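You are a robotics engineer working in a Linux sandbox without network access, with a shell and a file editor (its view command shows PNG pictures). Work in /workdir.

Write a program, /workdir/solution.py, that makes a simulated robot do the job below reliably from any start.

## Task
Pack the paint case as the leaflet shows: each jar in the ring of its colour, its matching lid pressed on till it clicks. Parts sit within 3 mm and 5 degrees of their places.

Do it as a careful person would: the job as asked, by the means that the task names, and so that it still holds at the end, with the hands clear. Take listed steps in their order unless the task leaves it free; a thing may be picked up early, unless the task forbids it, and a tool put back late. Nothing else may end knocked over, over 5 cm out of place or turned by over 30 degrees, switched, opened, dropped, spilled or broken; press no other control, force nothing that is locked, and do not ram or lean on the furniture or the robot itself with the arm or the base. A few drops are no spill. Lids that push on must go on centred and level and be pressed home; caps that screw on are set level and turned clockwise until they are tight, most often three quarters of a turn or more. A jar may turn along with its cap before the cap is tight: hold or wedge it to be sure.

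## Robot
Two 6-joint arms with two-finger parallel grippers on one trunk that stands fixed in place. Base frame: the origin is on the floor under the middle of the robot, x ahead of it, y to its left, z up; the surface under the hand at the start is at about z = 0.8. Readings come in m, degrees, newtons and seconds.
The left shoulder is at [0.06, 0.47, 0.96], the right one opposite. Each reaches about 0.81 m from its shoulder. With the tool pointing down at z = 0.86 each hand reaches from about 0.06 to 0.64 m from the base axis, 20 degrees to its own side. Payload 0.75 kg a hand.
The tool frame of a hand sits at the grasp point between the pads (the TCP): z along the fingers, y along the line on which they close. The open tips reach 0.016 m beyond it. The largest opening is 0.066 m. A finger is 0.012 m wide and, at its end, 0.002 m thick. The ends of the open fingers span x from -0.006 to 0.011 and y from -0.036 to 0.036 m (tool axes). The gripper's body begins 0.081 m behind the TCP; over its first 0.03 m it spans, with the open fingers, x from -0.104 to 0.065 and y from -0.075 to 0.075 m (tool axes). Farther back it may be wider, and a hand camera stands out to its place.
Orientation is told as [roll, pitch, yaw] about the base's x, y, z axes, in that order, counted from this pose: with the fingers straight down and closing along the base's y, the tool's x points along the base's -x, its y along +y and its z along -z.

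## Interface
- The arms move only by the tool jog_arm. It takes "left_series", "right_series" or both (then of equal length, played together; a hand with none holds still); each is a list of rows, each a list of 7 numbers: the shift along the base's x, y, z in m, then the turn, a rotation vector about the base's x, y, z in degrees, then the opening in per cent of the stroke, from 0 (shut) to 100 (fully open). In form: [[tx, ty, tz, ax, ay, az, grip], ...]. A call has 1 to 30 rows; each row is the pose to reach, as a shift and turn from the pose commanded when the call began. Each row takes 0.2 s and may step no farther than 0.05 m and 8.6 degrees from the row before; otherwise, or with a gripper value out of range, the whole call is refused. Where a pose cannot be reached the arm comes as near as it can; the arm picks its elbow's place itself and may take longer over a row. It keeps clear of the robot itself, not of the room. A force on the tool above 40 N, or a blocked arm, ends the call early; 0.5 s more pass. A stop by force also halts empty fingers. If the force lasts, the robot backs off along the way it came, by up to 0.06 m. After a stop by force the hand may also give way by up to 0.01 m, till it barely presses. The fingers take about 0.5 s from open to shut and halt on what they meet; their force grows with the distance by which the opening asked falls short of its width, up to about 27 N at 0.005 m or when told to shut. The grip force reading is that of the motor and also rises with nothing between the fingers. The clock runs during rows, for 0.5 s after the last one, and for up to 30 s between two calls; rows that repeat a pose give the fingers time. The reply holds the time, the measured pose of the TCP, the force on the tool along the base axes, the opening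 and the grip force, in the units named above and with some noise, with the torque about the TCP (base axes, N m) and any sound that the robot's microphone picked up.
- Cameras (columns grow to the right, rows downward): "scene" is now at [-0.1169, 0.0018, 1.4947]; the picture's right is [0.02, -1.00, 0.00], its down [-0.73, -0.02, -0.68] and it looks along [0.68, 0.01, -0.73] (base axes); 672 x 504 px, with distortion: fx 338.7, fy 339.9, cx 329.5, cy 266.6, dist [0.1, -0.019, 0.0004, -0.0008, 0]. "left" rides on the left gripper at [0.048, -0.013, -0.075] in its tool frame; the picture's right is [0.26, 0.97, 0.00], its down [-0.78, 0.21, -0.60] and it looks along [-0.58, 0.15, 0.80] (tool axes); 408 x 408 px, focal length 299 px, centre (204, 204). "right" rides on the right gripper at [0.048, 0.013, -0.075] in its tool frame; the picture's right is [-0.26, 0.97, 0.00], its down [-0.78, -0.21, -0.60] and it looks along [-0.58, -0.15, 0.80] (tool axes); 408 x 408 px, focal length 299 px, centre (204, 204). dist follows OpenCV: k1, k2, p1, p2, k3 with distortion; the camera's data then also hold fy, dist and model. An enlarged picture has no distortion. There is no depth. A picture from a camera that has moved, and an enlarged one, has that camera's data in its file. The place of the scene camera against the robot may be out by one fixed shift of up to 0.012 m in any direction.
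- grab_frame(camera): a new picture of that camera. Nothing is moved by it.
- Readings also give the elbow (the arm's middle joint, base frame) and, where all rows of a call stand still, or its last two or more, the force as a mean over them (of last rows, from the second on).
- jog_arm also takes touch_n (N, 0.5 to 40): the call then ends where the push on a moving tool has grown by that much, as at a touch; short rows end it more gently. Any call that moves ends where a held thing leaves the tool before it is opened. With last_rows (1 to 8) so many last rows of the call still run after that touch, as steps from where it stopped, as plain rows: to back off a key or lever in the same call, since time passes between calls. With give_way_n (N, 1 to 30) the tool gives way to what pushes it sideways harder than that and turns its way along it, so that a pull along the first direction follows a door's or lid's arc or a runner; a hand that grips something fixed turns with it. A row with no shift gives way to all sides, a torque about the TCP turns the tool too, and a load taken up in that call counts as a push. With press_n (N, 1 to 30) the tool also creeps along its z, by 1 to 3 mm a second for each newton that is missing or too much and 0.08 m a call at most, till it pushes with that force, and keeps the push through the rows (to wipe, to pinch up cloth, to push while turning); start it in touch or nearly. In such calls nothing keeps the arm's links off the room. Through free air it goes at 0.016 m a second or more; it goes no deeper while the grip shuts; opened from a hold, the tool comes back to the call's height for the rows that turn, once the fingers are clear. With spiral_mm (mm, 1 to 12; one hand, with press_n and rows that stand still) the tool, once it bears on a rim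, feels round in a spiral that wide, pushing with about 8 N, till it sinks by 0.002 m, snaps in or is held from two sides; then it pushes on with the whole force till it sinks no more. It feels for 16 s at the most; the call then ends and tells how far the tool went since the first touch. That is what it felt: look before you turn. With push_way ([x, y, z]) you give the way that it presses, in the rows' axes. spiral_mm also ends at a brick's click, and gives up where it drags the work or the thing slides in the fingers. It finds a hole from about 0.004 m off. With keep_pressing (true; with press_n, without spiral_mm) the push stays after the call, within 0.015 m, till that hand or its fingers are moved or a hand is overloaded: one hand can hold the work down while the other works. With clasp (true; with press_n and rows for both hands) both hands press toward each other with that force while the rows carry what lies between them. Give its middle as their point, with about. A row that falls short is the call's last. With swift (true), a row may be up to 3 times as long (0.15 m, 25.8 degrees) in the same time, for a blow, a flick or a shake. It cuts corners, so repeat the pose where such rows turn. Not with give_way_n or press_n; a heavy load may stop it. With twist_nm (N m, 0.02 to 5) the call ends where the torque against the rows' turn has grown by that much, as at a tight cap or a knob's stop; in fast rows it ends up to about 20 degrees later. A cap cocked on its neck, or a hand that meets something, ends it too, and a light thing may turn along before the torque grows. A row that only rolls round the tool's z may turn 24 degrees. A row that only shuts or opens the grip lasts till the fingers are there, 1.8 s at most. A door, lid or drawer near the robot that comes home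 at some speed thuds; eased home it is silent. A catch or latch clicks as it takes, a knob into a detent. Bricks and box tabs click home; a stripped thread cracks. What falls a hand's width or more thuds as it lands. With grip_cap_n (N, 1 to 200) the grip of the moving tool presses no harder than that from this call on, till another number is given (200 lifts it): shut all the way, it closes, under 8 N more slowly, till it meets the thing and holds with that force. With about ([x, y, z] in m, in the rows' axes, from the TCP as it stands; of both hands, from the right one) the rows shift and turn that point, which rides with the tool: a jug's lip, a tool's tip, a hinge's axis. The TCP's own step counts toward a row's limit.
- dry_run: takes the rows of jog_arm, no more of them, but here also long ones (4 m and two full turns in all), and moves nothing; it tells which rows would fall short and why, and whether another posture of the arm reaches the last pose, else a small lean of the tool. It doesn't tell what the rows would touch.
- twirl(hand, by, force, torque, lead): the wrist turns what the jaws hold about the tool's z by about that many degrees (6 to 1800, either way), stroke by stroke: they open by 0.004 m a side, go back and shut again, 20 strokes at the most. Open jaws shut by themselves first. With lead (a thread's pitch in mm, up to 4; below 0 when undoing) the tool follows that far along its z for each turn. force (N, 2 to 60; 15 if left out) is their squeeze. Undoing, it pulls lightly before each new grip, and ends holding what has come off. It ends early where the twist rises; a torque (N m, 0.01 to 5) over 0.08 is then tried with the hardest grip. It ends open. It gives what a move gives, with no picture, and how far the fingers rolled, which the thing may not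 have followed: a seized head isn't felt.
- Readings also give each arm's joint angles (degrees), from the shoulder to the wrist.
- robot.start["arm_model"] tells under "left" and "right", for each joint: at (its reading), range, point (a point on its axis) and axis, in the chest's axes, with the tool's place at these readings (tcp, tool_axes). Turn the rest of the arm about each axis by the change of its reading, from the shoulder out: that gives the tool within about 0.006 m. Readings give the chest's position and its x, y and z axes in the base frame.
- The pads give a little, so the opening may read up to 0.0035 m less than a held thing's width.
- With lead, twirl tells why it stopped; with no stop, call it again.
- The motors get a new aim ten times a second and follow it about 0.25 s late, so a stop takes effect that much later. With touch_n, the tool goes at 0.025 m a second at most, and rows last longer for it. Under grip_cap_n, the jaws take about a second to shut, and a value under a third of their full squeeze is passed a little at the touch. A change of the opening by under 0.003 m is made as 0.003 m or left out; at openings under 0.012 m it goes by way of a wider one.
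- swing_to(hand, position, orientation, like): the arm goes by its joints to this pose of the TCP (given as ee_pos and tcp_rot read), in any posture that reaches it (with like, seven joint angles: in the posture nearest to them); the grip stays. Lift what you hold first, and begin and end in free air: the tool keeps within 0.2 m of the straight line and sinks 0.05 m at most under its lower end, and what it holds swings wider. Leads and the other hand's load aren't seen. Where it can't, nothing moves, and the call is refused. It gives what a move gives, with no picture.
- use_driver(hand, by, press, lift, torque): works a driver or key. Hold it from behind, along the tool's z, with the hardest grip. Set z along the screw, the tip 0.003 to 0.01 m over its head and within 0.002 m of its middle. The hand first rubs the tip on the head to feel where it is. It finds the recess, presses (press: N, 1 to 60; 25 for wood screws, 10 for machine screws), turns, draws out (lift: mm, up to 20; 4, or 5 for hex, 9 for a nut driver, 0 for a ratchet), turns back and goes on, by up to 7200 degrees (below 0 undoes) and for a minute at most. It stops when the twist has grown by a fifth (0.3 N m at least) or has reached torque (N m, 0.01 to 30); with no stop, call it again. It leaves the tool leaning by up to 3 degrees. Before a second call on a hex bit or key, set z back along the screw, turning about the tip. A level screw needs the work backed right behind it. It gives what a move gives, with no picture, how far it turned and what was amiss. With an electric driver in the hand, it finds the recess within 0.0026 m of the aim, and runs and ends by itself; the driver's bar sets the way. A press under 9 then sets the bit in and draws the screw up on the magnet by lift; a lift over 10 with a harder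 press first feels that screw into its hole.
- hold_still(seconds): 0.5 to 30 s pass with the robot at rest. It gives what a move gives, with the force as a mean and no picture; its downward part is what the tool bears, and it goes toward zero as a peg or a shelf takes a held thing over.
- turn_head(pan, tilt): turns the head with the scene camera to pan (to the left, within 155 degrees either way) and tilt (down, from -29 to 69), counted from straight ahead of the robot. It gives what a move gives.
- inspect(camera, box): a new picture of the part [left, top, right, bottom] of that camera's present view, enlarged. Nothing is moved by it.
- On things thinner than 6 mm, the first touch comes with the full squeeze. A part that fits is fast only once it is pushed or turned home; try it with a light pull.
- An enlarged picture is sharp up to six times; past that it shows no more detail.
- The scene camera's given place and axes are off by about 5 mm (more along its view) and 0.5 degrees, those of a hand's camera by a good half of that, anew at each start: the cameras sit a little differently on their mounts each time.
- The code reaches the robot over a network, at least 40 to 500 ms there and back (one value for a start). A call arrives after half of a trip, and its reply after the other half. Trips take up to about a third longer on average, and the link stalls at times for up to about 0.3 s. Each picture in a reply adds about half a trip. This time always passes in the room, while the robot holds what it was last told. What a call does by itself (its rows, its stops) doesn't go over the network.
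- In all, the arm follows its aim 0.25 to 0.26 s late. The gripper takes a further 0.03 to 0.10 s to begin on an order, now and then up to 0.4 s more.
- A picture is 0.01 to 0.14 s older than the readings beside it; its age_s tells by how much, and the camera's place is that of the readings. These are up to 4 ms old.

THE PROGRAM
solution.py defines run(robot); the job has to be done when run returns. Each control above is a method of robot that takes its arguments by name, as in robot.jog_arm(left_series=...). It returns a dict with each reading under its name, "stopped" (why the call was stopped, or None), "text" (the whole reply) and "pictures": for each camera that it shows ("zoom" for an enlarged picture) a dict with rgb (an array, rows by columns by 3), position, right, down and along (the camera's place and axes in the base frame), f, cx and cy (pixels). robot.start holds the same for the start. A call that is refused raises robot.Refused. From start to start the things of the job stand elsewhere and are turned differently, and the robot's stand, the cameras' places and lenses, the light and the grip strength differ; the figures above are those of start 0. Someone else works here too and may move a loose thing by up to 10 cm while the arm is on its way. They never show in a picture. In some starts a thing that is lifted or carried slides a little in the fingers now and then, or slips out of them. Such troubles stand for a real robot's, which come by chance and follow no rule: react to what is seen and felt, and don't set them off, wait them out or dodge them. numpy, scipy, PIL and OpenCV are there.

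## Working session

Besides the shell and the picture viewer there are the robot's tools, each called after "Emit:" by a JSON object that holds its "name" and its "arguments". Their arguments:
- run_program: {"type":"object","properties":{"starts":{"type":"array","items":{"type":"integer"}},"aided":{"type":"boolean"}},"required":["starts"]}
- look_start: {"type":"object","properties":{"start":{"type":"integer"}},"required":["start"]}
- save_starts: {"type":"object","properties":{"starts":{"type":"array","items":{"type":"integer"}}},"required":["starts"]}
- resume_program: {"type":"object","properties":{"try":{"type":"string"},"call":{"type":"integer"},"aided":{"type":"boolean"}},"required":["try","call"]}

Start 0 reads:
clock: 0.0
left_ee_pos: [0.3068, 0.1763, 1.0778]
left_tcp_rot: [0.8, 0.5, -0.1]
left_wrist_force: [0.3, -0.1, 0.4]
left_torque: [0.03, 0.01, -0.02]
left_width: 0.0661
left_grip_force: 0.0
left_joint angles: [50.0, 5.5, 0.0, 79.8, -0.1, 95.6, 49.8]
left_elbow: [0.1169, 0.4029, 1.2529]
right_ee_pos: [0.3347, -0.1095, 1.0178]
right_tcp_rot: [-0.7, 0.4, 0.2]
right_wrist_force: [-0.6, -0.5, 0.1]
right_torque: [0.01, 0.03, -0.01]
right_width: 0.0661
right_grip_force: 0.1
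right_joint angles: [52.7, 19.4, 0.0, 71.6, 0.0, 89.7, 52.5]
right_elbow: [0.1552, -0.3462, 1.2229]
chest position: [0.0, 0.0001, 0.9601]
chest axes: [[1.0, 0.0, 0.0], [0.0, 1.0, 0.0], [0.0, 0.0, 1.0]]
head pan, tilt: [1.2, 47.1]
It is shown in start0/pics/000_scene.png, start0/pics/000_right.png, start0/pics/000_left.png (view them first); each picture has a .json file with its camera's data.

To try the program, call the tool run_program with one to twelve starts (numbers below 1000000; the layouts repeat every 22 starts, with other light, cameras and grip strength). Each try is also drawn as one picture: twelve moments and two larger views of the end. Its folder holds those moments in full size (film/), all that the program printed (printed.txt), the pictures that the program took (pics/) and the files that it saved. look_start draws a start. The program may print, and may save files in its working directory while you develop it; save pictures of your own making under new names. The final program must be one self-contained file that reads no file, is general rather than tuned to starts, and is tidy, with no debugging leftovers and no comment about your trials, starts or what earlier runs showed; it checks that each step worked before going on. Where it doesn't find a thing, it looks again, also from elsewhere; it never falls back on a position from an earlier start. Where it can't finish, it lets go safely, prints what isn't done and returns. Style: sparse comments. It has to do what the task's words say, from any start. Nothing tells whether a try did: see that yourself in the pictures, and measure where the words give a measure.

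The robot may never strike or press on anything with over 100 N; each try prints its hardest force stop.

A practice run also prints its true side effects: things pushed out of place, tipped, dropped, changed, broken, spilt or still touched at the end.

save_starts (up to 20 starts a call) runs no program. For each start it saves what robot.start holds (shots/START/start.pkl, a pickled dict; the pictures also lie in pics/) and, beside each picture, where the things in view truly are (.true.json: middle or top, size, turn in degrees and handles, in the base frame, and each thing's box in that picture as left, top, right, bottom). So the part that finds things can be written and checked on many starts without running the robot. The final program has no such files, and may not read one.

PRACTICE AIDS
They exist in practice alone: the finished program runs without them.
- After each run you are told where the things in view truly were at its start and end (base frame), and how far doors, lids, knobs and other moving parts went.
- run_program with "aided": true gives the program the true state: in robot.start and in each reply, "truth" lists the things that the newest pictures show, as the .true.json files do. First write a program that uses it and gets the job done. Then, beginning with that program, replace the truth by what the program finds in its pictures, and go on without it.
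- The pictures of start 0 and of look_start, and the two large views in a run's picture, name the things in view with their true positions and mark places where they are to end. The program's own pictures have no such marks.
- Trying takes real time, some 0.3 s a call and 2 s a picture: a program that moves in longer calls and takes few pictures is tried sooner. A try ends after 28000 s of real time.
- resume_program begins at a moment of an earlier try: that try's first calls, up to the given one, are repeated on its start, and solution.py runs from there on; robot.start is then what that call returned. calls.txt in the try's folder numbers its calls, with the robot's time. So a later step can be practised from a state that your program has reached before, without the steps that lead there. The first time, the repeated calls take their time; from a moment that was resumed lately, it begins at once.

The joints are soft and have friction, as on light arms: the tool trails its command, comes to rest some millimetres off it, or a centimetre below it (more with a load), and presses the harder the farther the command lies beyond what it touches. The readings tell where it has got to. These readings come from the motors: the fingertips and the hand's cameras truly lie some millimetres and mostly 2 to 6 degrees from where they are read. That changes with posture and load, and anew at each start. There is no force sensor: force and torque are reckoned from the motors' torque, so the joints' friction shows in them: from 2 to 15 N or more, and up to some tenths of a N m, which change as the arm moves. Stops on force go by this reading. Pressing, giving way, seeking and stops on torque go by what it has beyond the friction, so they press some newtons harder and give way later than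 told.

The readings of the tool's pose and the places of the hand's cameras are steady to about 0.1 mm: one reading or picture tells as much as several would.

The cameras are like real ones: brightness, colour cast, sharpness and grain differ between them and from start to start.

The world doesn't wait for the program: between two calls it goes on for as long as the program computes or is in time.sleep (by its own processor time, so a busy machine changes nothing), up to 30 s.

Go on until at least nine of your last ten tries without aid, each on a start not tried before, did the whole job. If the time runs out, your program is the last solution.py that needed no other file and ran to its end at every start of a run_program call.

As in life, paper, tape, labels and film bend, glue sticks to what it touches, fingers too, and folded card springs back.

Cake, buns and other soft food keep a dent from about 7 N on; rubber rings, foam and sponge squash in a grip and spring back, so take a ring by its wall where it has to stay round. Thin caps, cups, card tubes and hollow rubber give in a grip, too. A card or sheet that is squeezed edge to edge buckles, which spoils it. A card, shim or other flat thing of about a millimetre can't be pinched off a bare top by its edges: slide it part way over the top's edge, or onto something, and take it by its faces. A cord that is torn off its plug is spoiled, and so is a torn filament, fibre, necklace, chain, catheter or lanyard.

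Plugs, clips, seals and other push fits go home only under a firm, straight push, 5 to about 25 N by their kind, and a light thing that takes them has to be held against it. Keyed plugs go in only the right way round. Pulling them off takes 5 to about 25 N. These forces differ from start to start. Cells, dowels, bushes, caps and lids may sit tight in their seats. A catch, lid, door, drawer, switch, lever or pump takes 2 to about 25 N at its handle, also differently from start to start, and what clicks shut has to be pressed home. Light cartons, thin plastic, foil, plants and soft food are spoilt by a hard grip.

```bash
cd /workdir; ls -laR . | head -50; cat start0/pics/*.json; nproc; free -g; python3 -c "import cv2,scipy,numpy;print(cv2.__version__,scipy.__version__,numpy.__version__)"
```

```text
.:
total 16
drwxr-xr-x  4 agent agent 4096 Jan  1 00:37 .
drwxr-xr-x 22 root  root  4096 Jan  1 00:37 ..
drwxr-xr-x  2 agent agent 4096 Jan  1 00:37 pics
drwxr-xr-x  3 agent agent 4096 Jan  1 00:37 start0

./pics:
total 8
drwxr-xr-x 2 agent agent 4096 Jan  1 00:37 .
drwxr-xr-x 4 agent agent 4096 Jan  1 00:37 ..

./start0:
total 12
drwxr-xr-x 3 agent agent 4096 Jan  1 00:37 .
drwxr-xr-x 4 agent agent 4096 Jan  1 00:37 ..
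drwxr-xr-x 2 agent agent 4096 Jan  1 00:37 pics

./start0/pics:
total 1088
drwxr-xr-x 2 agent agent   4096 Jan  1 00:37 .
drwxr-xr-x 3 agent agent   4096 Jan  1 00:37 ..
-rw-r--r-- 1 agent agent    196 Jan  1  1970 000_left.json
-rw-r--r-- 1 agent agent 275074 Jan  1  1970 000_left.png
-rw-r--r-- 1 agent agent    200 Jan  1  1970 000_right.json
-rw-r--r-- 1 agent agent 258681 Jan  1  1970 000_right.png
-rw-r--r-- 1 agent agent    273 Jan  1  1970 000_scene.json
-rw-r--r-- 1 agent agent 549609 Jan  1  1970 000_scene.png
{"position": [0.2581, 0.1617, 1.1516], "right": [-0.2546, 0.9669, 0.0169], "down": [0.7819, 0.1956, 0.5919], "along": [0.569, 0.164, -0.8058], "f": 299.0, "cx": 204.0, "cy": 204.0, "age_s": 0.042}{"position": [0.288, -0.0976, 1.0932], "right": [0.2515, 0.9678, -0.0116], "down": [0.7818, -0.1961, 0.5919], "along": [0.5706, -0.1579, -0.8059], "f": 299.0, "cx": 204.0, "cy": 204.0, "age_s": 0.037}{"position": [-0.1169, 0.0018, 1.4947], "right": [0.0207, -0.9998, 0.0], "down": [-0.7321, -0.0151, -0.681], "along": [0.6809, 0.0141, -0.7322], "f": 338.7, "cx": 329.5, "cy": 266.6, "fy": 339.9, "dist": [0.1, -0.019, 0.0004, -0.0008, 0], "model": "radial", "age_s": 0.046}2
               total        used        free      shared  buff/cache   available
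Mem:               3           0           3           0           0           3
Swap:              0           0           0
4.12.0 1.16.1 2.3.5
```

View /workdir/start0/pics/000_scene.png

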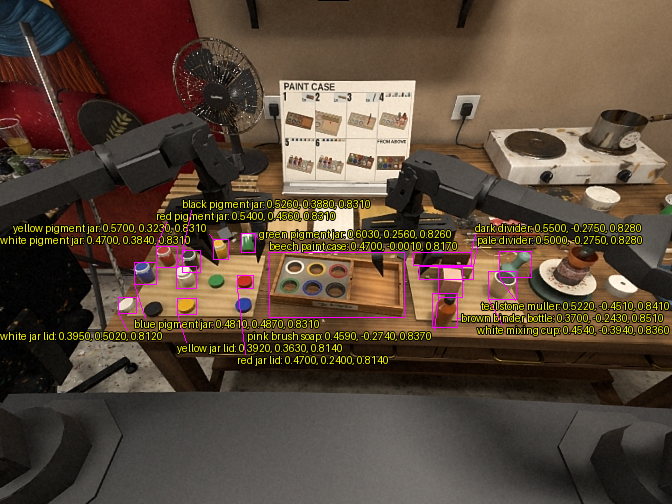

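View /workdir/start0/pics/000_right.png

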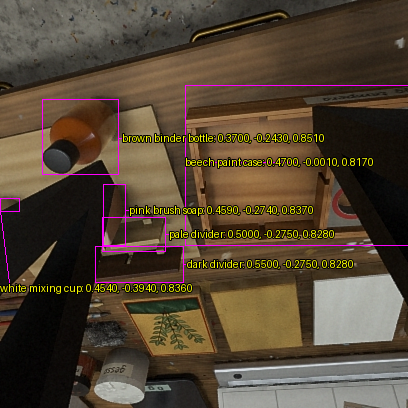

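View /workdir/start0/pics/000_left.png

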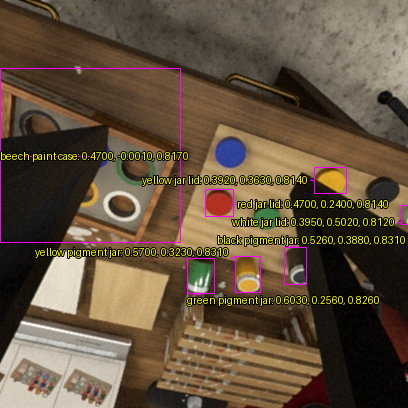

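```bash
cd /workdir; ls -la . pics; python3 -c "
from PIL import Image
im=Image.open('start0/pics/000_scene.png'); print(im.size)
im.crop((270,70,430,200)).resize((1280,1040),Image.LANCZOS).save('/tmp/leaf.png')"
```

```text
.:
total 16
drwxr-xr-x  4 agent agent 4096 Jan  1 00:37 .
drwxr-xr-x 22 root  root  4096 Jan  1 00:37 ..
drwxr-xr-x  2 agent agent 4096 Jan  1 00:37 pics
drwxr-xr-x  3 agent agent 4096 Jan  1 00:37 start0

pics:
total 8
drwxr-xr-x 2 agent agent 4096 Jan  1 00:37 .
drwxr-xr-x 4 agent agent 4096 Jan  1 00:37 ..
(672, 504)
```

Emit:
{"name": "save_starts", "arguments": {"starts": [0,1,2,3,4,5,6,7,8,9,10,11,12,13,14,15,16,17,18,19]}}

```text
shots/0: start.pkl, pics/000_scene.true.json, pics/000_right.true.json, pics/000_left.true.json
shots/1: start.pkl, pics/000_scene.true.json, pics/000_right.true.json, pics/000_left.true.json
shots/2: start.pkl, pics/000_scene.true.json, pics/000_right.true.json, pics/000_left.true.json
shots/3: start.pkl, pics/000_scene.true.json, pics/000_right.true.json, pics/000_left.true.json
shots/4: start.pkl, pics/000_scene.true.json, pics/000_right.true.json, pics/000_left.true.json
shots/5: start.pkl, pics/000_scene.true.json, pics/000_right.true.json, pics/000_left.true.json
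shots/6: start.pkl, pics/000_scene.true.json, pics/000_right.true.json, pics/000_left.true.json
shots/7: start.pkl, pics/000_scene.true.json, pics/000_right.true.json, pics/000_left.true.json
shots/8: start.pkl, pics/000_scene.true.json, pics/000_right.true.json, pics/000_left.true.json
shots/9: start.pkl, pics/000_scene.true.json, pics/000_right.true.json, pics/000_left.true.json
shots/10: start.pkl, pics/000_scene.true.json, pics/000_right.true.json, pics/000_left.true.json
shots/11: start.pkl, pics/000_scene.true.json, pics/000_right.true.json, pics/000_left.true.json
shots/12: start.pkl, pics/000_scene.true.json, pics/000_right.true.json, pics/000_left.true.json
shots/13: start.pkl, pics/000_scene.true.json, pics/000_right.true.json, pics/000_left.true.json
shots/14: start.pkl, pics/000_scene.true.json, pics/000_right.true.json, pics/000_left.true.json
shots/15: start.pkl, pics/000_scene.true.json, pics/000_right.true.json, pics/000_left.true.json
shots/16: start.pkl, pics/000_scene.true.json, pics/000_right.true.json, pics/000_left.true.json
shots/17: start.pkl, pics/000_scene.true.json, pics/000_right.true.json, pics/000_left.true.json
shots/18: start.pkl, pics/000_scene.true.json, pics/000_right.true.json, pics/000_left.true.json
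shots/19: start.pkl, pics/000_scene.true.json, pics/000_right.true.json, pics/000_left.true.json
```

```bash
cd /workdir; ls -R shots/0; cat shots/0/pics/000_scene.true.json; python3 -c "
import pickle
s=pickle.load(open('shots/0/start.pkl','rb'))
for k,v in s.items():
    if k=='pictures':
        for c,p in v.items(): print(c,{a:(b if a!='rgb' else b.shape) for a,b in p.items()})
    else: print(k,':',v)
"
```

```text
shots/0:
pics
start.pkl

shots/0/pics:
000_left.json
000_left.png
000_left.true.json
000_right.json
000_right.png
000_right.true.json
000_scene.json
000_scene.png
000_scene.true.json
{"time_s": 0.0, "things": [{"name": "beech paint case", "centre": [0.47, -0.001, 0.817], "size": [0.32, 0.15, 0.035], "yaw": -96.0, "tilt": 0, "foot_top_z": [0.8, 0.835], "box": [269, 252, 404, 317]}, {"name": "white pigment jar", "centre": [0.47, 0.384, 0.831], "size": [0.036, 0.036, 0.046], "yaw": -90.0, "tilt": 0, "foot_top_z": [0.808, 0.854], "box": [176, 266, 196, 288]}, {"name": "yellow pigment jar", "centre": [0.57, 0.323, 0.831], "size": [0.036, 0.036, 0.046], "yaw": -31.0, "tilt": 0, "foot_top_z": [0.808, 0.854], "box": [213, 239, 228, 259]}, {"name": "red pigment jar", "centre": [0.54, 0.456, 0.831], "size": [0.036, 0.036, 0.046], "yaw": -90.0, "tilt": 0, "foot_top_z": [0.808, 0.854], "box": [156, 246, 177, 267]}, {"name": "green pigment jar", "centre": [0.603, 0.256, 0.826], "size": [0.036, 0.036, 0.046], "yaw": 166.0, "tilt": 57, "foot_top_z": [0.796, 0.857], "box": [241, 233, 255, 252]}, {"name": "blue pigment jar", "centre": [0.481, 0.487, 0.831], "size": [0.036, 0.036, 0.046], "yaw": 134.0, "tilt": 0, "foot_top_z": [0.808, 0.854], "box": [134, 262, 156, 284]}, {"name": "black pigment jar", "centre": [0.526, 0.388, 0.831], "size": [0.036, 0.036, 0.046], "yaw":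 139.0, "tilt": 0, "foot_top_z": [0.808, 0.854], "box": [182, 250, 200, 272]}, {"name": "pale divider", "centre": [0.5, -0.275, 0.828], "size": [0.125, 0.006, 0.04], "yaw": -90.0, "tilt": 0, "foot_top_z": [0.808, 0.848], "box": [419, 266, 473, 279]}, {"name": "dark divider", "centre": [0.55, -0.275, 0.828], "size": [0.141, 0.006, 0.04], "yaw": -90.0, "tilt": 0, "foot_top_z": [0.808, 0.848], "box": [413, 252, 471, 265]}, {"name": "teal stone muller", "centre": [0.522, -0.451, 0.841], "size": [0.045, 0.045, 0.072], "yaw": 79.0, "tilt": 18, "foot_top_z": [0.798, 0.883], "box": [499, 251, 531, 277]}, {"name": "brown binder bottle", "centre": [0.37, -0.243, 0.851], "size": [0.043, 0.043, 0.086], "yaw": -89.0, "tilt": 0, "foot_top_z": [0.808, 0.894], "box": [432, 293, 457, 327]}, {"name": "white mixing cup", "centre": [0.454, -0.394, 0.836], "size": [0.046, 0.045, 0.056], "yaw": 92.0, "tilt": 0, "foot_top_z": [0.808, 0.864], "box": [488, 271, 516, 299]}, {"name": "pink brush soap", "centre": [0.459, -0.274, 0.837], "size": [0.042, 0.042, 0.058], "yaw": 171.0, "tilt": 0, "foot_top_z": [0.808, 0.866], "box": [438, 267, 462, 297]}, {"name": "white jar lid", "centre": [0.395, 0.502, 0.812], "size": [0.038, 0.038, 0.013], "yaw": 68.0, "tilt": 18, "foot_top_z": [0.798, 0.826], "box": [118, 297, 136, 313]}, {"name": "yellow jar lid", "centre": [0.392, 0.363, 0.814], "size": [0.038, 0.038, 0.013], "yaw": 127.0, "tilt": 0, "foot_top_z": [0.808, 0.821], "box": [177, 298, 196, 314]}, {"name": "red jar lid", "centre": [0.47, 0.24, 0.814], "size": [0.038, 0.038, 0.013], "yaw": -90.0, "tilt": 0, "foot_top_z": [0.808, 0.821], "box": [237, 275, 253, 288]}]}stopped : None
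text : clock: 0.0
left_ee_pos: [0.3068, 0.1763, 1.0778]
left_tcp_rot: [0.8, 0.5, -0.1]
left_wrist_force: [0.3, -0.1, 0.4]
left_torque: [0.03, 0.01, -0.02]
left_width: 0.0661
left_grip_force: 0.0
left_joint angles: [50.0, 5.5, 0.0, 79.8, -0.1, 95.6, 49.8]
left_elbow: [0.1169, 0.4029, 1.2529]
right_ee_pos: [0.3347, -0.1095, 1.0178]
right_tcp_rot: [-0.7, 0.4, 0.2]
right_wrist_force: [-0.6, -0.5, 0.1]
right_torque: [0.01, 0.03, -0.01]
right_width: 0.0661
right_grip_force: 0.1
right_joint angles: [52.7, 19.4, 0.0, 71.6, 0.0, 89.7, 52.5]
right_elbow: [0.1552, -0.3462, 1.2229]
chest position: [0.0, 0.0001, 0.9601]
chest axes: [[1.0, 0.0, 0.0], [0.0, 1.0, 0.0], [0.0, 0.0, 1.0]]
head pan, tilt: [1.2, 47.1]
clock : 0.0
left_ee_pos : [0.3068, 0.1763, 1.0778]
left_tcp_rot : [0.8, 0.5, -0.1]
left_wrist_force : [0.3, -0.1, 0.4]
left_torque : [0.03, 0.01, -0.02]
left_width : 0.0661
left_grip_force : 0.0
left_joint angles : [50.0, 5.5, 0.0, 79.8, -0.1, 95.6, 49.8]
left_elbow : [0.1169, 0.4029, 1.2529]
right_ee_pos : [0.3347, -0.1095, 1.0178]
right_tcp_rot : [-0.7, 0.4, 0.2]
right_wrist_force : [-0.6, -0.5, 0.1]
right_torque : [0.01, 0.03, -0.01]
right_width : 0.0661
right_grip_force : 0.1
right_joint angles : [52.7, 19.4, 0.0, 71.6, 0.0, 89.7, 52.5]
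right_elbow : [0.1552, -0.3462, 1.2229]
chest position : [0.0, 0.0001, 0.9601]
chest axes : [[1.0, 0.0, 0.0], [0.0, 1.0, 0.0], [0.0, 0.0, 1.0]]
head pan, tilt : [1.2, 47.1]
scene {'position': array([-0.1169,  0.0018,  1.4947]), 'right': array([ 0.0207, -0.9998,  0.    ]), 'down': array([-0.7321, -0.0151, -0.681 ]), 'along': array([ 0.6809,  0.0141, -0.7322]), 'f': 338.7, 'cx': 329.5, 'cy': 266.6, 'fy': 339.9, 'dist': array([ 0.1   , -0.019 ,  0.0004, -0.0008,  0.    ]), 'model': 'radial', 'age_s': 0.046, 'rgb': (504, 672, 3)}
right {'position': array([ 0.288 , -0.0976,  1.0932]), 'right': array([ 0.2515,  0.9678, -0.0116]), 'down': array([ 0.7818, -0.1961,  0.5919]), 'along': array([ 0.5706, -0.1579, -0.8059]), 'f': 299.0, 'cx': 204.0, 'cy': 204.0, 'age_s': 0.037, 'rgb': (408, 408, 3)}
left {'position': array([0.2581, 0.1617, 1.1516]), 'right': array([-0.2546,  0.9669,  0.0169]), 'down': array([0.7819, 0.1956, 0.5919]), 'along': array([ 0.569 ,  0.164 , -0.8058]), 'f': 299.0, 'cx': 204.0, 'cy': 204.0, 'age_s': 0.042, 'rgb': (408, 408, 3)}
arm_model : {'left': {'at': [49.99, 5.48, 0.0, 79.82, -0.06, 95.63, 49.8], 'range': [[-175.0, 175.0], [-104.0, 70.0], [0.0, 0.0], [2.0, 178.0], [-175.0, 175.0], [-105.0, 126.0], [-175.0, 175.0]], 'point': [[0.06, 0.47, -0.048], [0.06, 0.47, 0.0], [0.06, 0.47, 0.0], [0.1165, 0.4026, 0.2929], [0.2447, 0.25, 0.3093], [0.3088, 0.1736, 0.3175], [0.3077, 0.175, 0.2128]], 'axis': [[0.0, 0.0, -1.0], [0.7659, 0.6429, 0.0], [0.0, 0.0, 0.0], [0.7659, 0.6429, 0.0], [-0.6408, 0.7634, -0.0819], [0.7659, 0.643, 0.001], [0.0097, -0.0132, 0.9999]], 'slides': [False, False, False, False, False, False, False], 'tcp': [0.3069, 0.1763, 0.1178], 'tool_axes': [[-1.0, 0.0023, 0.009], [0.0024, 0.9999, 0.0131], [-0.009, 0.0132, -0.9999]]}, 'right': {'at': [52.68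, 19.42, 0.0, 71.65, -0.02, 89.74, 52.45], 'range': [[-175.0, 175.0], [-104.0, 70.0], [0.0, 0.0], [2.0, 178.0], [-175.0, 175.0], [-105.0, 126.0], [-175.0, 175.0]], 'point': [[0.06, -0.47, -0.0481], [0.06, -0.47, 0.0], [0.06, -0.47, 0.0], [0.1545, -0.346, 0.2631], [0.2757, -0.187, 0.2594], [0.3364, -0.1074, 0.2575], [0.3355, -0.1086, 0.1528]], 'axis': [[0.0, 0.0, 1.0], [-0.7953, 0.6062, 0.0], [0.0, 0.0, 0.0], [-0.7953, 0.6062, 0.0], [0.6061, 0.7952, -0.0187], [-0.7953, 0.6062, -0.0003], [-0.0083, -0.0115, -0.9999]], 'slides': [False, False, False, False, False, False, False], 'tcp': [0.3348, -0.1097, 0.0578], 'tool_axes': [[-1.0, -0.0032, 0.0076], [-0.0033, 0.9999, -0.0115], [-0.0076, -0.0115, -0.9999]]}}
```

View /tmp/leaf.png

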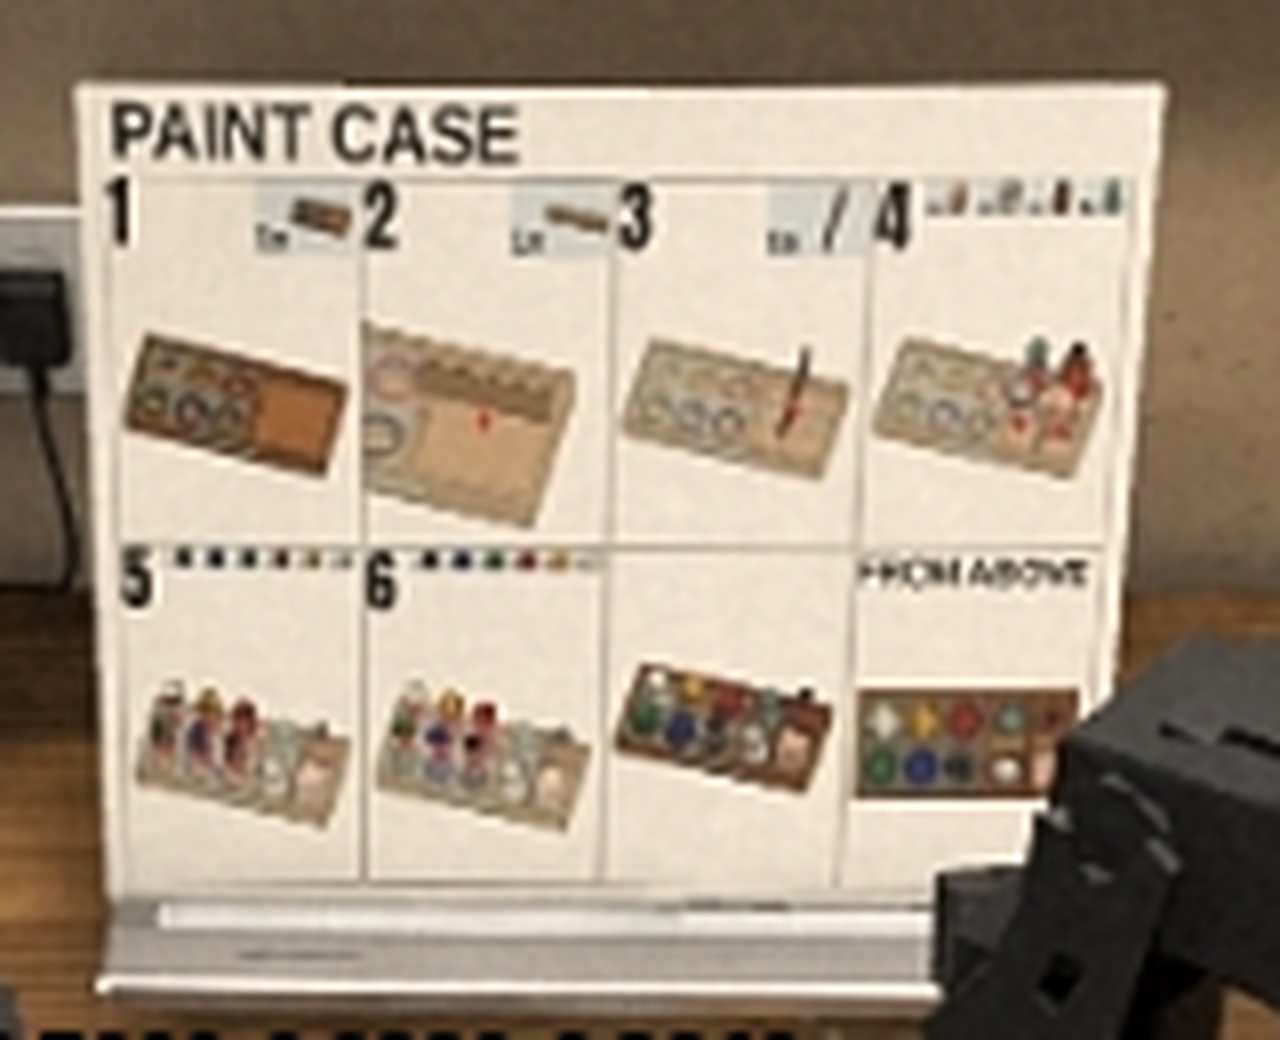

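```bash
cd /workdir; python3 -c "
import pickle,numpy as np
from PIL import Image,ImageDraw
for k in range(0,20,4):
    W=Image.new('RGB',(1344,1008))
    for i in range(4):
        s=pickle.load(open(f'shots/{k+i}/start.pkl','rb'))
        im=Image.fromarray(s['pictures']['scene']['rgb']); ImageDraw.Draw(im).text((5,5),str(k+i),fill=(255,255,0))
        W.paste(im,((i%2)*672,(i//2)*504))
    W.save(f'/tmp/m{k//4}.png')
import json
for k in range(20):
    T={}
    for c in ('scene','left','right'):
        for t in json.load(open(f'shots/{k}/pics/000_{c}.true.json'))['things']: T[t['name']]=t
    s=pickle.load(open(f'shots/{k}/start.pkl','rb'))
    print('---',k,len(T),s['left_ee_pos'],s['right_ee_pos'],s['head pan, tilt'],s['chest position'])
    if k<5:
      for n,t in sorted(T.items()): print('  ',n,t['centre'],t['size'],t['yaw'],t['tilt'])
"
```

```text
--- 0 16 [0.3068, 0.1763, 1.0778] [0.3347, -0.1095, 1.0178] [1.2, 47.1] [0.0, 0.0001, 0.9601]
   beech paint case [0.47, -0.001, 0.817] [0.32, 0.15, 0.035] -96.0 0
   black pigment jar [0.526, 0.388, 0.831] [0.036, 0.036, 0.046] 139.0 0
   blue pigment jar [0.481, 0.487, 0.831] [0.036, 0.036, 0.046] 134.0 0
   brown binder bottle [0.37, -0.243, 0.851] [0.043, 0.043, 0.086] -89.0 0
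   dark divider [0.55, -0.275, 0.828] [0.141, 0.006, 0.04] -90.0 0
   green pigment jar [0.603, 0.256, 0.826] [0.036, 0.036, 0.046] 166.0 57
   pale divider [0.5, -0.275, 0.828] [0.125, 0.006, 0.04] -90.0 0
   pink brush soap [0.459, -0.274, 0.837] [0.042, 0.042, 0.058] 171.0 0
   red jar lid [0.47, 0.24, 0.814] [0.038, 0.038, 0.013] -90.0 0
   red pigment jar [0.54, 0.456, 0.831] [0.036, 0.036, 0.046] -90.0 0
   teal stone muller [0.522, -0.451, 0.841] [0.045, 0.045, 0.072] 79.0 18
   white jar lid [0.395, 0.502, 0.812] [0.038, 0.038, 0.013] 68.0 18
   white mixing cup [0.454, -0.394, 0.836] [0.046, 0.045, 0.056] 92.0 0
   white pigment jar [0.47, 0.384, 0.831] [0.036, 0.036, 0.046] -90.0 0
   yellow jar lid [0.392, 0.363, 0.814] [0.038, 0.038, 0.013] 127.0 0
   yellow pigment jar [0.57, 0.323, 0.831] [0.036, 0.036, 0.046] -31.0 0
--- 1 16 [0.3522, 0.2244, 1.0559] [0.2699, -0.1014, 1.076] [3.6, 44.3] [-0.0, -0.0, 0.9601]
   beech paint case [0.421, 0.057, 0.817] [0.32, 0.15, 0.035] -94.0 0
   black pigment jar [0.475, 0.418, 0.831] [0.036, 0.036, 0.046] 8.0 0
   blue pigment jar [0.407, 0.507, 0.831] [0.036, 0.036, 0.046] -87.0 0
   brown binder bottle [0.328, -0.218, 0.851] [0.043, 0.043, 0.086] -86.0 0
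   dark divider [0.5, -0.225, 0.828] [0.141, 0.006, 0.04] -90.0 0
   green pigment jar [0.54, 0.268, 0.827] [0.036, 0.036, 0.046] 81.0 17
   pale divider [0.45, -0.225, 0.828] [0.125, 0.006, 0.04] -90.0 0
   pink brush soap [0.385, -0.243, 0.837] [0.042, 0.042, 0.058] 1.0 0
   red jar lid [0.418, 0.291, 0.814] [0.038, 0.038, 0.013] -87.0 0
   red pigment jar [0.506, 0.522, 0.831] [0.036, 0.036, 0.046] -4.0 0
   teal stone muller [0.509, -0.402, 0.84] [0.045, 0.045, 0.072] -107.0 17
   white jar lid [0.316, 0.504, 0.814] [0.038, 0.038, 0.013] 3.0 0
   white mixing cup [0.351, -0.356, 0.836] [0.046, 0.045, 0.056] 56.0 0
   white pigment jar [0.411, 0.435, 0.831] [0.036, 0.036, 0.046] -87.0 0
   yellow jar lid [0.345, 0.359, 0.814] [0.038, 0.038, 0.013] -87.0 0
   yellow pigment jar [0.503, 0.333, 0.831] [0.036, 0.036, 0.046] -81.0 0
--- 2 16 [0.3411, 0.0876, 1.0158] [0.3665, -0.1987, 1.0164] [-2.8, 63.0] [0.0, 0.0001, 0.96]
   beech paint case [0.356, -0.051, 0.817] [0.32, 0.15, 0.035] -101.0 0
   black pigment jar [0.44, 0.334, 0.831] [0.036, 0.036, 0.046] -90.0 0
   blue pigment jar [0.37, 0.406, 0.831] [0.036, 0.036, 0.046] -90.0 0
   brown binder bottle [0.368, -0.264, 0.851] [0.043, 0.043, 0.086] -91.0 0
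   dark divider [0.472, -0.349, 0.828] [0.141, 0.006, 0.04] -91.0 0
   green pigment jar [0.471, 0.189, 0.831] [0.036, 0.036, 0.046] -150.0 0
   pale divider [0.422, -0.348, 0.828] [0.125, 0.006, 0.04] -91.0 0
   pink brush soap [0.294, -0.466, 0.837] [0.042, 0.042, 0.058] 36.0 0
   red jar lid [0.37, 0.19, 0.814] [0.038, 0.038, 0.013] -90.0 0
   red pigment jar [0.46, 0.401, 0.831] [0.036, 0.036, 0.046] 55.0 0
   teal stone muller [0.372, -0.454, 0.844] [0.045, 0.045, 0.072] -49.0 0
   white jar lid [0.296, 0.446, 0.814] [0.038, 0.038, 0.013] 162.0 25
   white mixing cup [0.237, -0.311, 0.822] [0.046, 0.045, 0.056] -101.0 90
   white pigment jar [0.37, 0.334, 0.831] [0.036, 0.036, 0.046] -90.0 0
   yellow jar lid [0.3, 0.262, 0.814] [0.038, 0.038, 0.013] -90.0 0
   yellow pigment jar [0.469, 0.249, 0.831] [0.036, 0.036, 0.046] 169.0 0
--- 3 16 [0.3737, 0.1857, 1.0165] [0.3442, -0.0746, 1.0376] [8.9, 46.0] [-0.0, 0.0, 0.9599]
   beech paint case [0.478, 0.053, 0.817] [0.32, 0.15, 0.035] -88.0 0
   black pigment jar [0.613, 0.45, 0.818] [0.036, 0.036, 0.046] -87.0 90
   blue pigment jar [0.473, 0.525, 0.831] [0.036, 0.036, 0.046] -102.0 0
   brown binder bottle [0.431, -0.158, 0.851] [0.043, 0.043, 0.086] -37.0 0
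   dark divider [0.544, -0.229, 0.828] [0.141, 0.006, 0.04] -85.0 0
   green pigment jar [0.54, 0.29, 0.831] [0.036, 0.036, 0.046] -90.0 0
   pale divider [0.494, -0.233, 0.828] [0.125, 0.006, 0.04] -85.0 0
   pink brush soap [0.35, -0.271, 0.834] [0.042, 0.042, 0.058] -83.0 17
   red jar lid [0.441, 0.303, 0.814] [0.038, 0.038, 0.013] -110.0 0
   red pigment jar [0.547, 0.54, 0.831] [0.036, 0.036, 0.046] -70.0 0
   teal stone muller [0.526, -0.356, 0.844] [0.045, 0.045, 0.072] -85.0 0
   white jar lid [0.384, 0.501, 0.814] [0.038, 0.038, 0.013] 24.0 0
   white mixing cup [0.356, -0.365, 0.832] [0.046, 0.045, 0.056] -43.0 16
   white pigment jar [0.478, 0.424, 0.831] [0.036, 0.036, 0.046] -141.0 0
   yellow jar lid [0.373, 0.373, 0.814] [0.038, 0.038, 0.013] -93.0 0
   yellow pigment jar [0.613, 0.362, 0.818] [0.036, 0.036, 0.046] 93.0 90
--- 4 16 [0.336, 0.1074, 1.0159] [0.3502, -0.2265, 1.065] [-9.0, 47.3] [0.0, 0.0, 0.9601]
   beech paint case [0.516, -0.08, 0.817] [0.32, 0.15, 0.035] -90.0 0
   black pigment jar [0.633, 0.325, 0.831] [0.036, 0.036, 0.046] -22.0 0
   blue pigment jar [0.537, 0.407, 0.831] [0.036, 0.036, 0.046] -92.0 0
   brown binder bottle [0.489, -0.307, 0.851] [0.043, 0.043, 0.086] -90.0 0
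   dark divider [0.619, -0.356, 0.828] [0.141, 0.006, 0.04] -90.0 0
   green pigment jar [0.629, 0.19, 0.831] [0.036, 0.036, 0.046] 133.0 0
   pale divider [0.569, -0.356, 0.828] [0.125, 0.006, 0.04] -90.0 0
   pink brush soap [0.525, -0.39, 0.837] [0.042, 0.042, 0.058] -148.0 0
   red jar lid [0.531, 0.191, 0.814] [0.038, 0.038, 0.013] -92.0 0
   red pigment jar [0.607, 0.405, 0.831] [0.036, 0.036, 0.046] -92.0 0
   teal stone muller [0.45, -0.405, 0.844] [0.045, 0.045, 0.072] 137.0 0
   white jar lid [0.43, 0.406, 0.813] [0.038, 0.038, 0.013] 166.0 24
   white mixing cup [0.4, -0.52, 0.828] [0.046, 0.045, 0.056] -103.0 0
   white pigment jar [0.535, 0.335, 0.831] [0.036, 0.036, 0.046] -92.0 0
   yellow jar lid [0.463, 0.265, 0.814] [0.038, 0.038, 0.013] -92.0 0
   yellow pigment jar [0.603, 0.261, 0.831] [0.036, 0.036, 0.046] -92.0 0
--- 5 16 [0.3733, 0.1865, 1.0172] [0.332, -0.118, 1.0163] [3.3, 50.9] [0.0, 0.0001, 0.96]
--- 6 16 [0.3161, 0.159, 1.0888] [0.2763, -0.0828, 1.0547] [4.5, 57.3] [0.0001, 0.0002, 0.96]
--- 7 16 [0.3175, 0.1551, 1.0178] [0.3317, -0.1191, 1.038] [6.1, 47.2] [-0.0002, 0.0001, 0.9599]
--- 8 16 [0.3668, 0.1985, 1.0174] [0.2721, -0.0961, 1.0595] [4.8, 48.3] [-0.0003, 0.0001, 0.9599]
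--- 9 16 [0.3297, 0.1278, 1.0514] [0.2598, -0.1267, 1.0823] [2.7, 51.3] [-0.0001, -0.0001, 0.9601]
--- 10 16 [0.2808, 0.0672, 1.0727] [0.3406, -0.2417, 1.0558] [3.0, 54.9] [-0.0001, -0.0002, 0.96]
--- 11 16 [0.2725, 0.0959, 1.0886] [0.2638, -0.1176, 1.0765] [1.8, 50.1] [-0.0, 0.0001, 0.9601]
--- 12 16 [0.2733, 0.0939, 1.0833] [0.3159, -0.159, 1.0868] [-0.1, 54.4] [-0.0, -0.0001, 0.9601]
--- 13 16 [0.3389, 0.0997, 1.0161] [0.3239, -0.14, 1.0173] [-4.6, 49.0] [0.0001, -0.0001, 0.9599]
--- 14 16 [0.3975, 0.6004, 1.0043] [0.4033, -0.3775, 1.0518] [-12.3, 52.6] [0.0, -0.0002, 0.96]
--- 15 16 [0.3491, 0.2301, 1.0827] [0.282, -0.0603, 1.0444] [-5.3, 51.8] [-0.0001, -0.0, 0.9602]
--- 16 16 [0.3444, 0.0744, 1.0153] [0.4181, -0.3465, 1.0784] [-1.6, 61.6] [0.0, 0.0001, 0.96]
--- 17 16 [0.3462, 0.2335, 1.0177] [0.3437, -0.0768, 1.0154] [3.2, 61.1] [-0.0001, -0.0001, 0.9601]
--- 18 16 [0.3174, 0.1548, 1.0498] [0.3327, -0.1166, 1.0165] [1.6, 57.5] [0.0, -0.0, 0.9599]
--- 19 16 [0.35, 0.0385, 1.0152] [0.2762, -0.2211, 1.1394] [-5.7, 55.3] [0.0, 0.0, 0.9598]
```

View /tmp/m0.png

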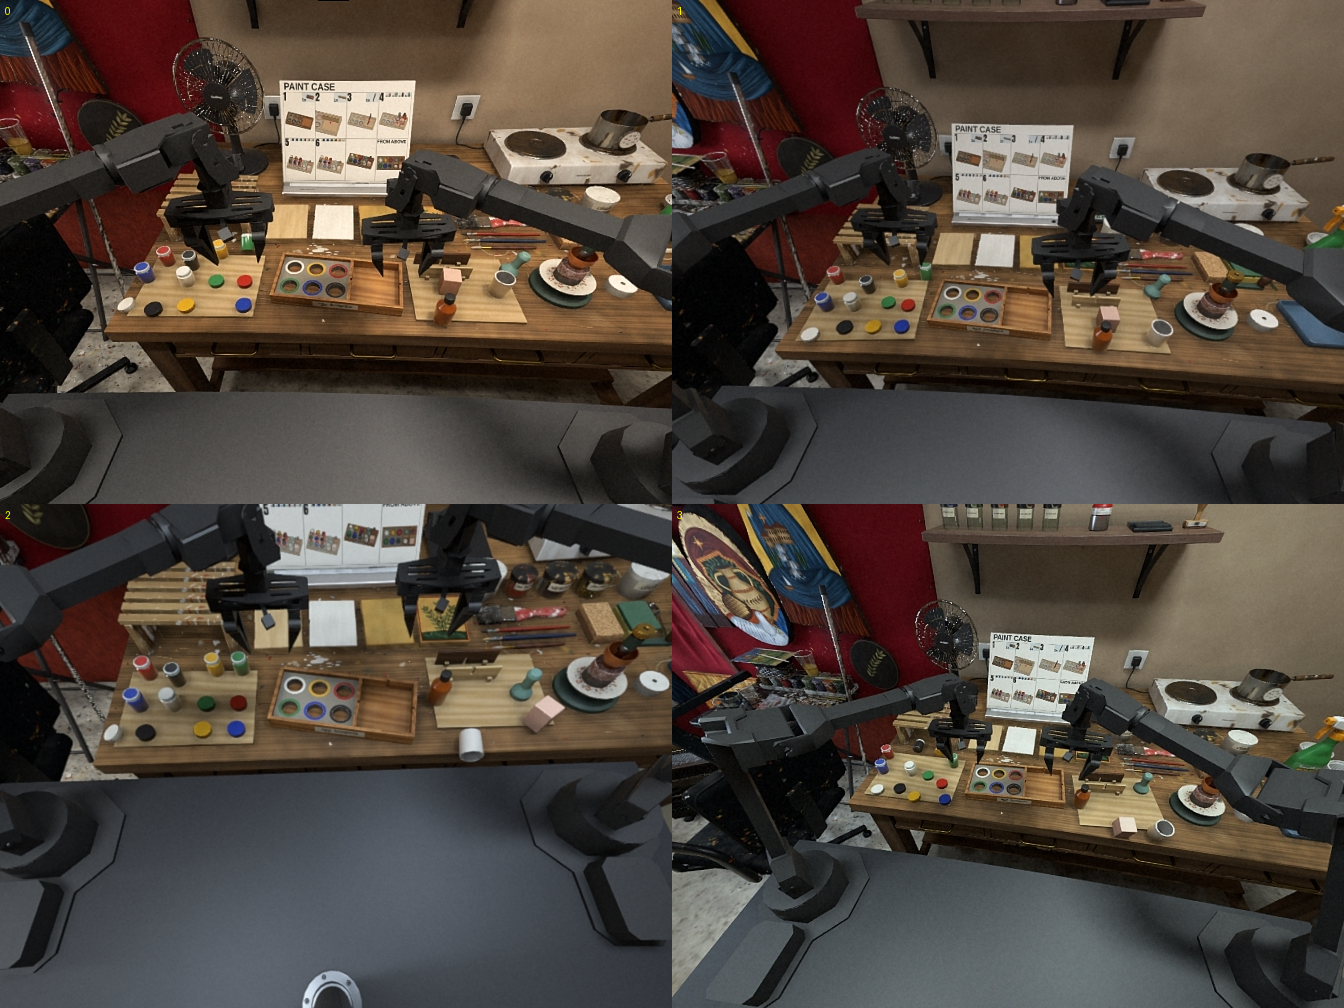

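View /tmp/m1.png

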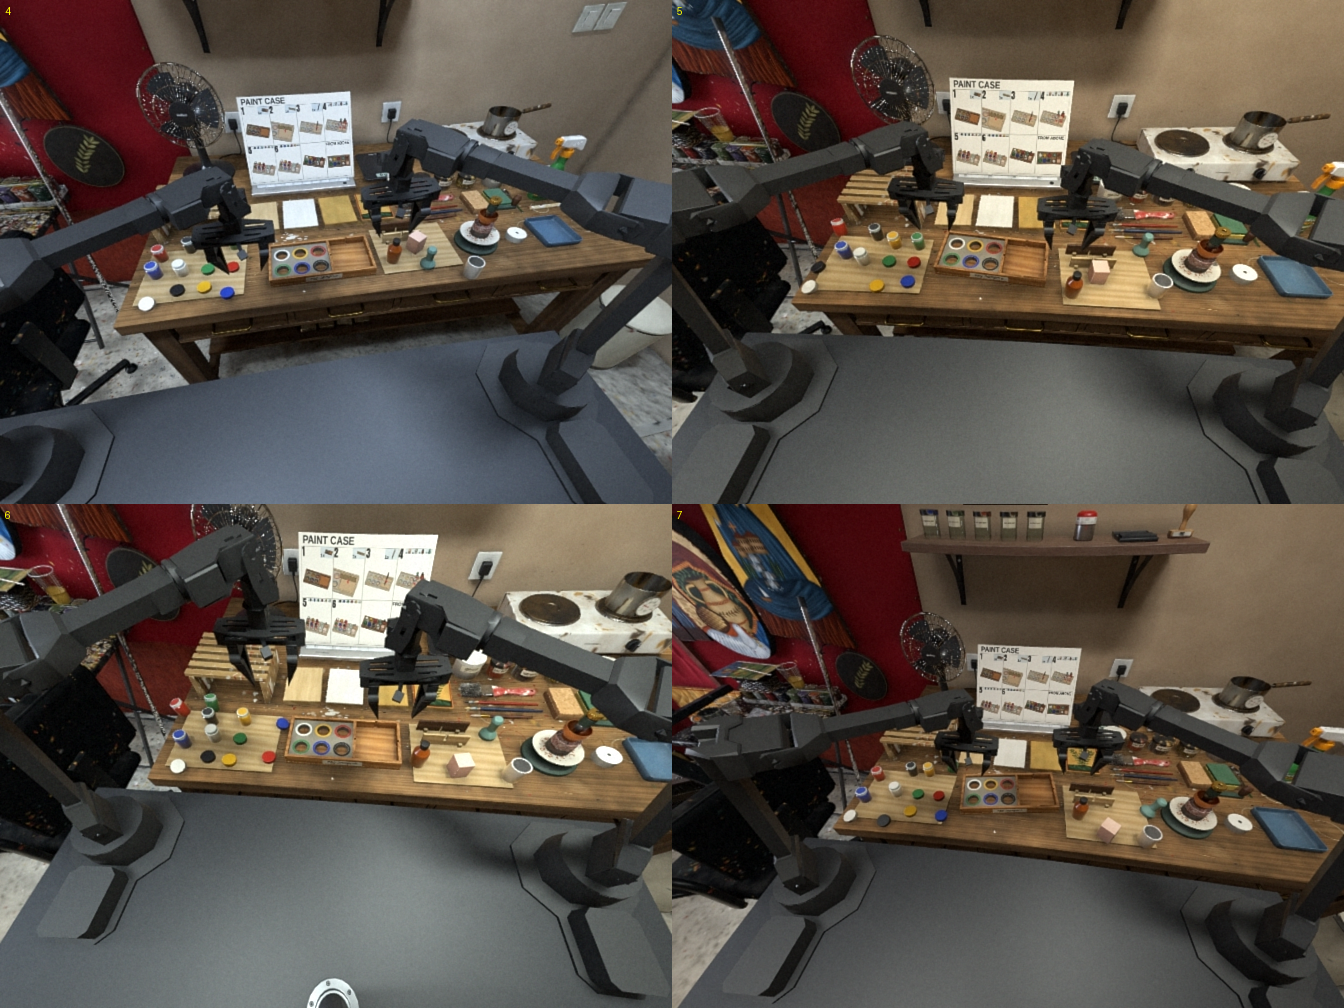

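Emit:
{"name": "save_starts", "arguments": {"starts": [20,21,22,23,24,25,26,27,28,29,30,31,32,33,34,35,36,37,38,39]}}

```text
shots/20: start.pkl, pics/000_scene.true.json, pics/000_right.true.json, pics/000_left.true.json
shots/21: start.pkl, pics/000_scene.true.json, pics/000_right.true.json, pics/000_left.true.json
shots/22: start.pkl, pics/000_scene.true.json, pics/000_right.true.json, pics/000_left.true.json
shots/23: start.pkl, pics/000_scene.true.json, pics/000_right.true.json, pics/000_left.true.json
shots/24: start.pkl, pics/000_scene.true.json, pics/000_right.true.json, pics/000_left.true.json
shots/25: start.pkl, pics/000_scene.true.json, pics/000_right.true.json, pics/000_left.true.json
shots/26: start.pkl, pics/000_scene.true.json, pics/000_right.true.json, pics/000_left.true.json
shots/27: start.pkl, pics/000_scene.true.json, pics/000_right.true.json, pics/000_left.true.json
shots/28: start.pkl, pics/000_scene.true.json, pics/000_right.true.json, pics/000_left.true.json
shots/29: start.pkl, pics/000_scene.true.json, pics/000_right.true.json, pics/000_left.true.json
shots/30: start.pkl, pics/000_scene.true.json, pics/000_right.true.json, pics/000_left.true.json
shots/31: start.pkl, pics/000_scene.true.json, pics/000_right.true.json, pics/000_left.true.json
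shots/32: start.pkl, pics/000_scene.true.json, pics/000_right.true.json, pics/000_left.true.json
shots/33: start.pkl, pics/000_scene.true.json, pics/000_right.true.json, pics/000_left.true.json
shots/34: start.pkl, pics/000_scene.true.json, pics/000_right.true.json, pics/000_left.true.json
shots/35: start.pkl, pics/000_scene.true.json, pics/000_right.true.json, pics/000_left.true.json
shots/36: start.pkl, pics/000_scene.true.json, pics/000_right.true.json, pics/000_left.true.json
shots/37: start.pkl, pics/000_scene.true.json, pics/000_right.true.json, pics/000_left.true.json
shots/38: start.pkl, pics/000_scene.true.json, pics/000_right.true.json, pics/000_left.true.json
shots/39: start.pkl, pics/000_scene.true.json, pics/000_right.true.json, pics/000_left.true.json
```

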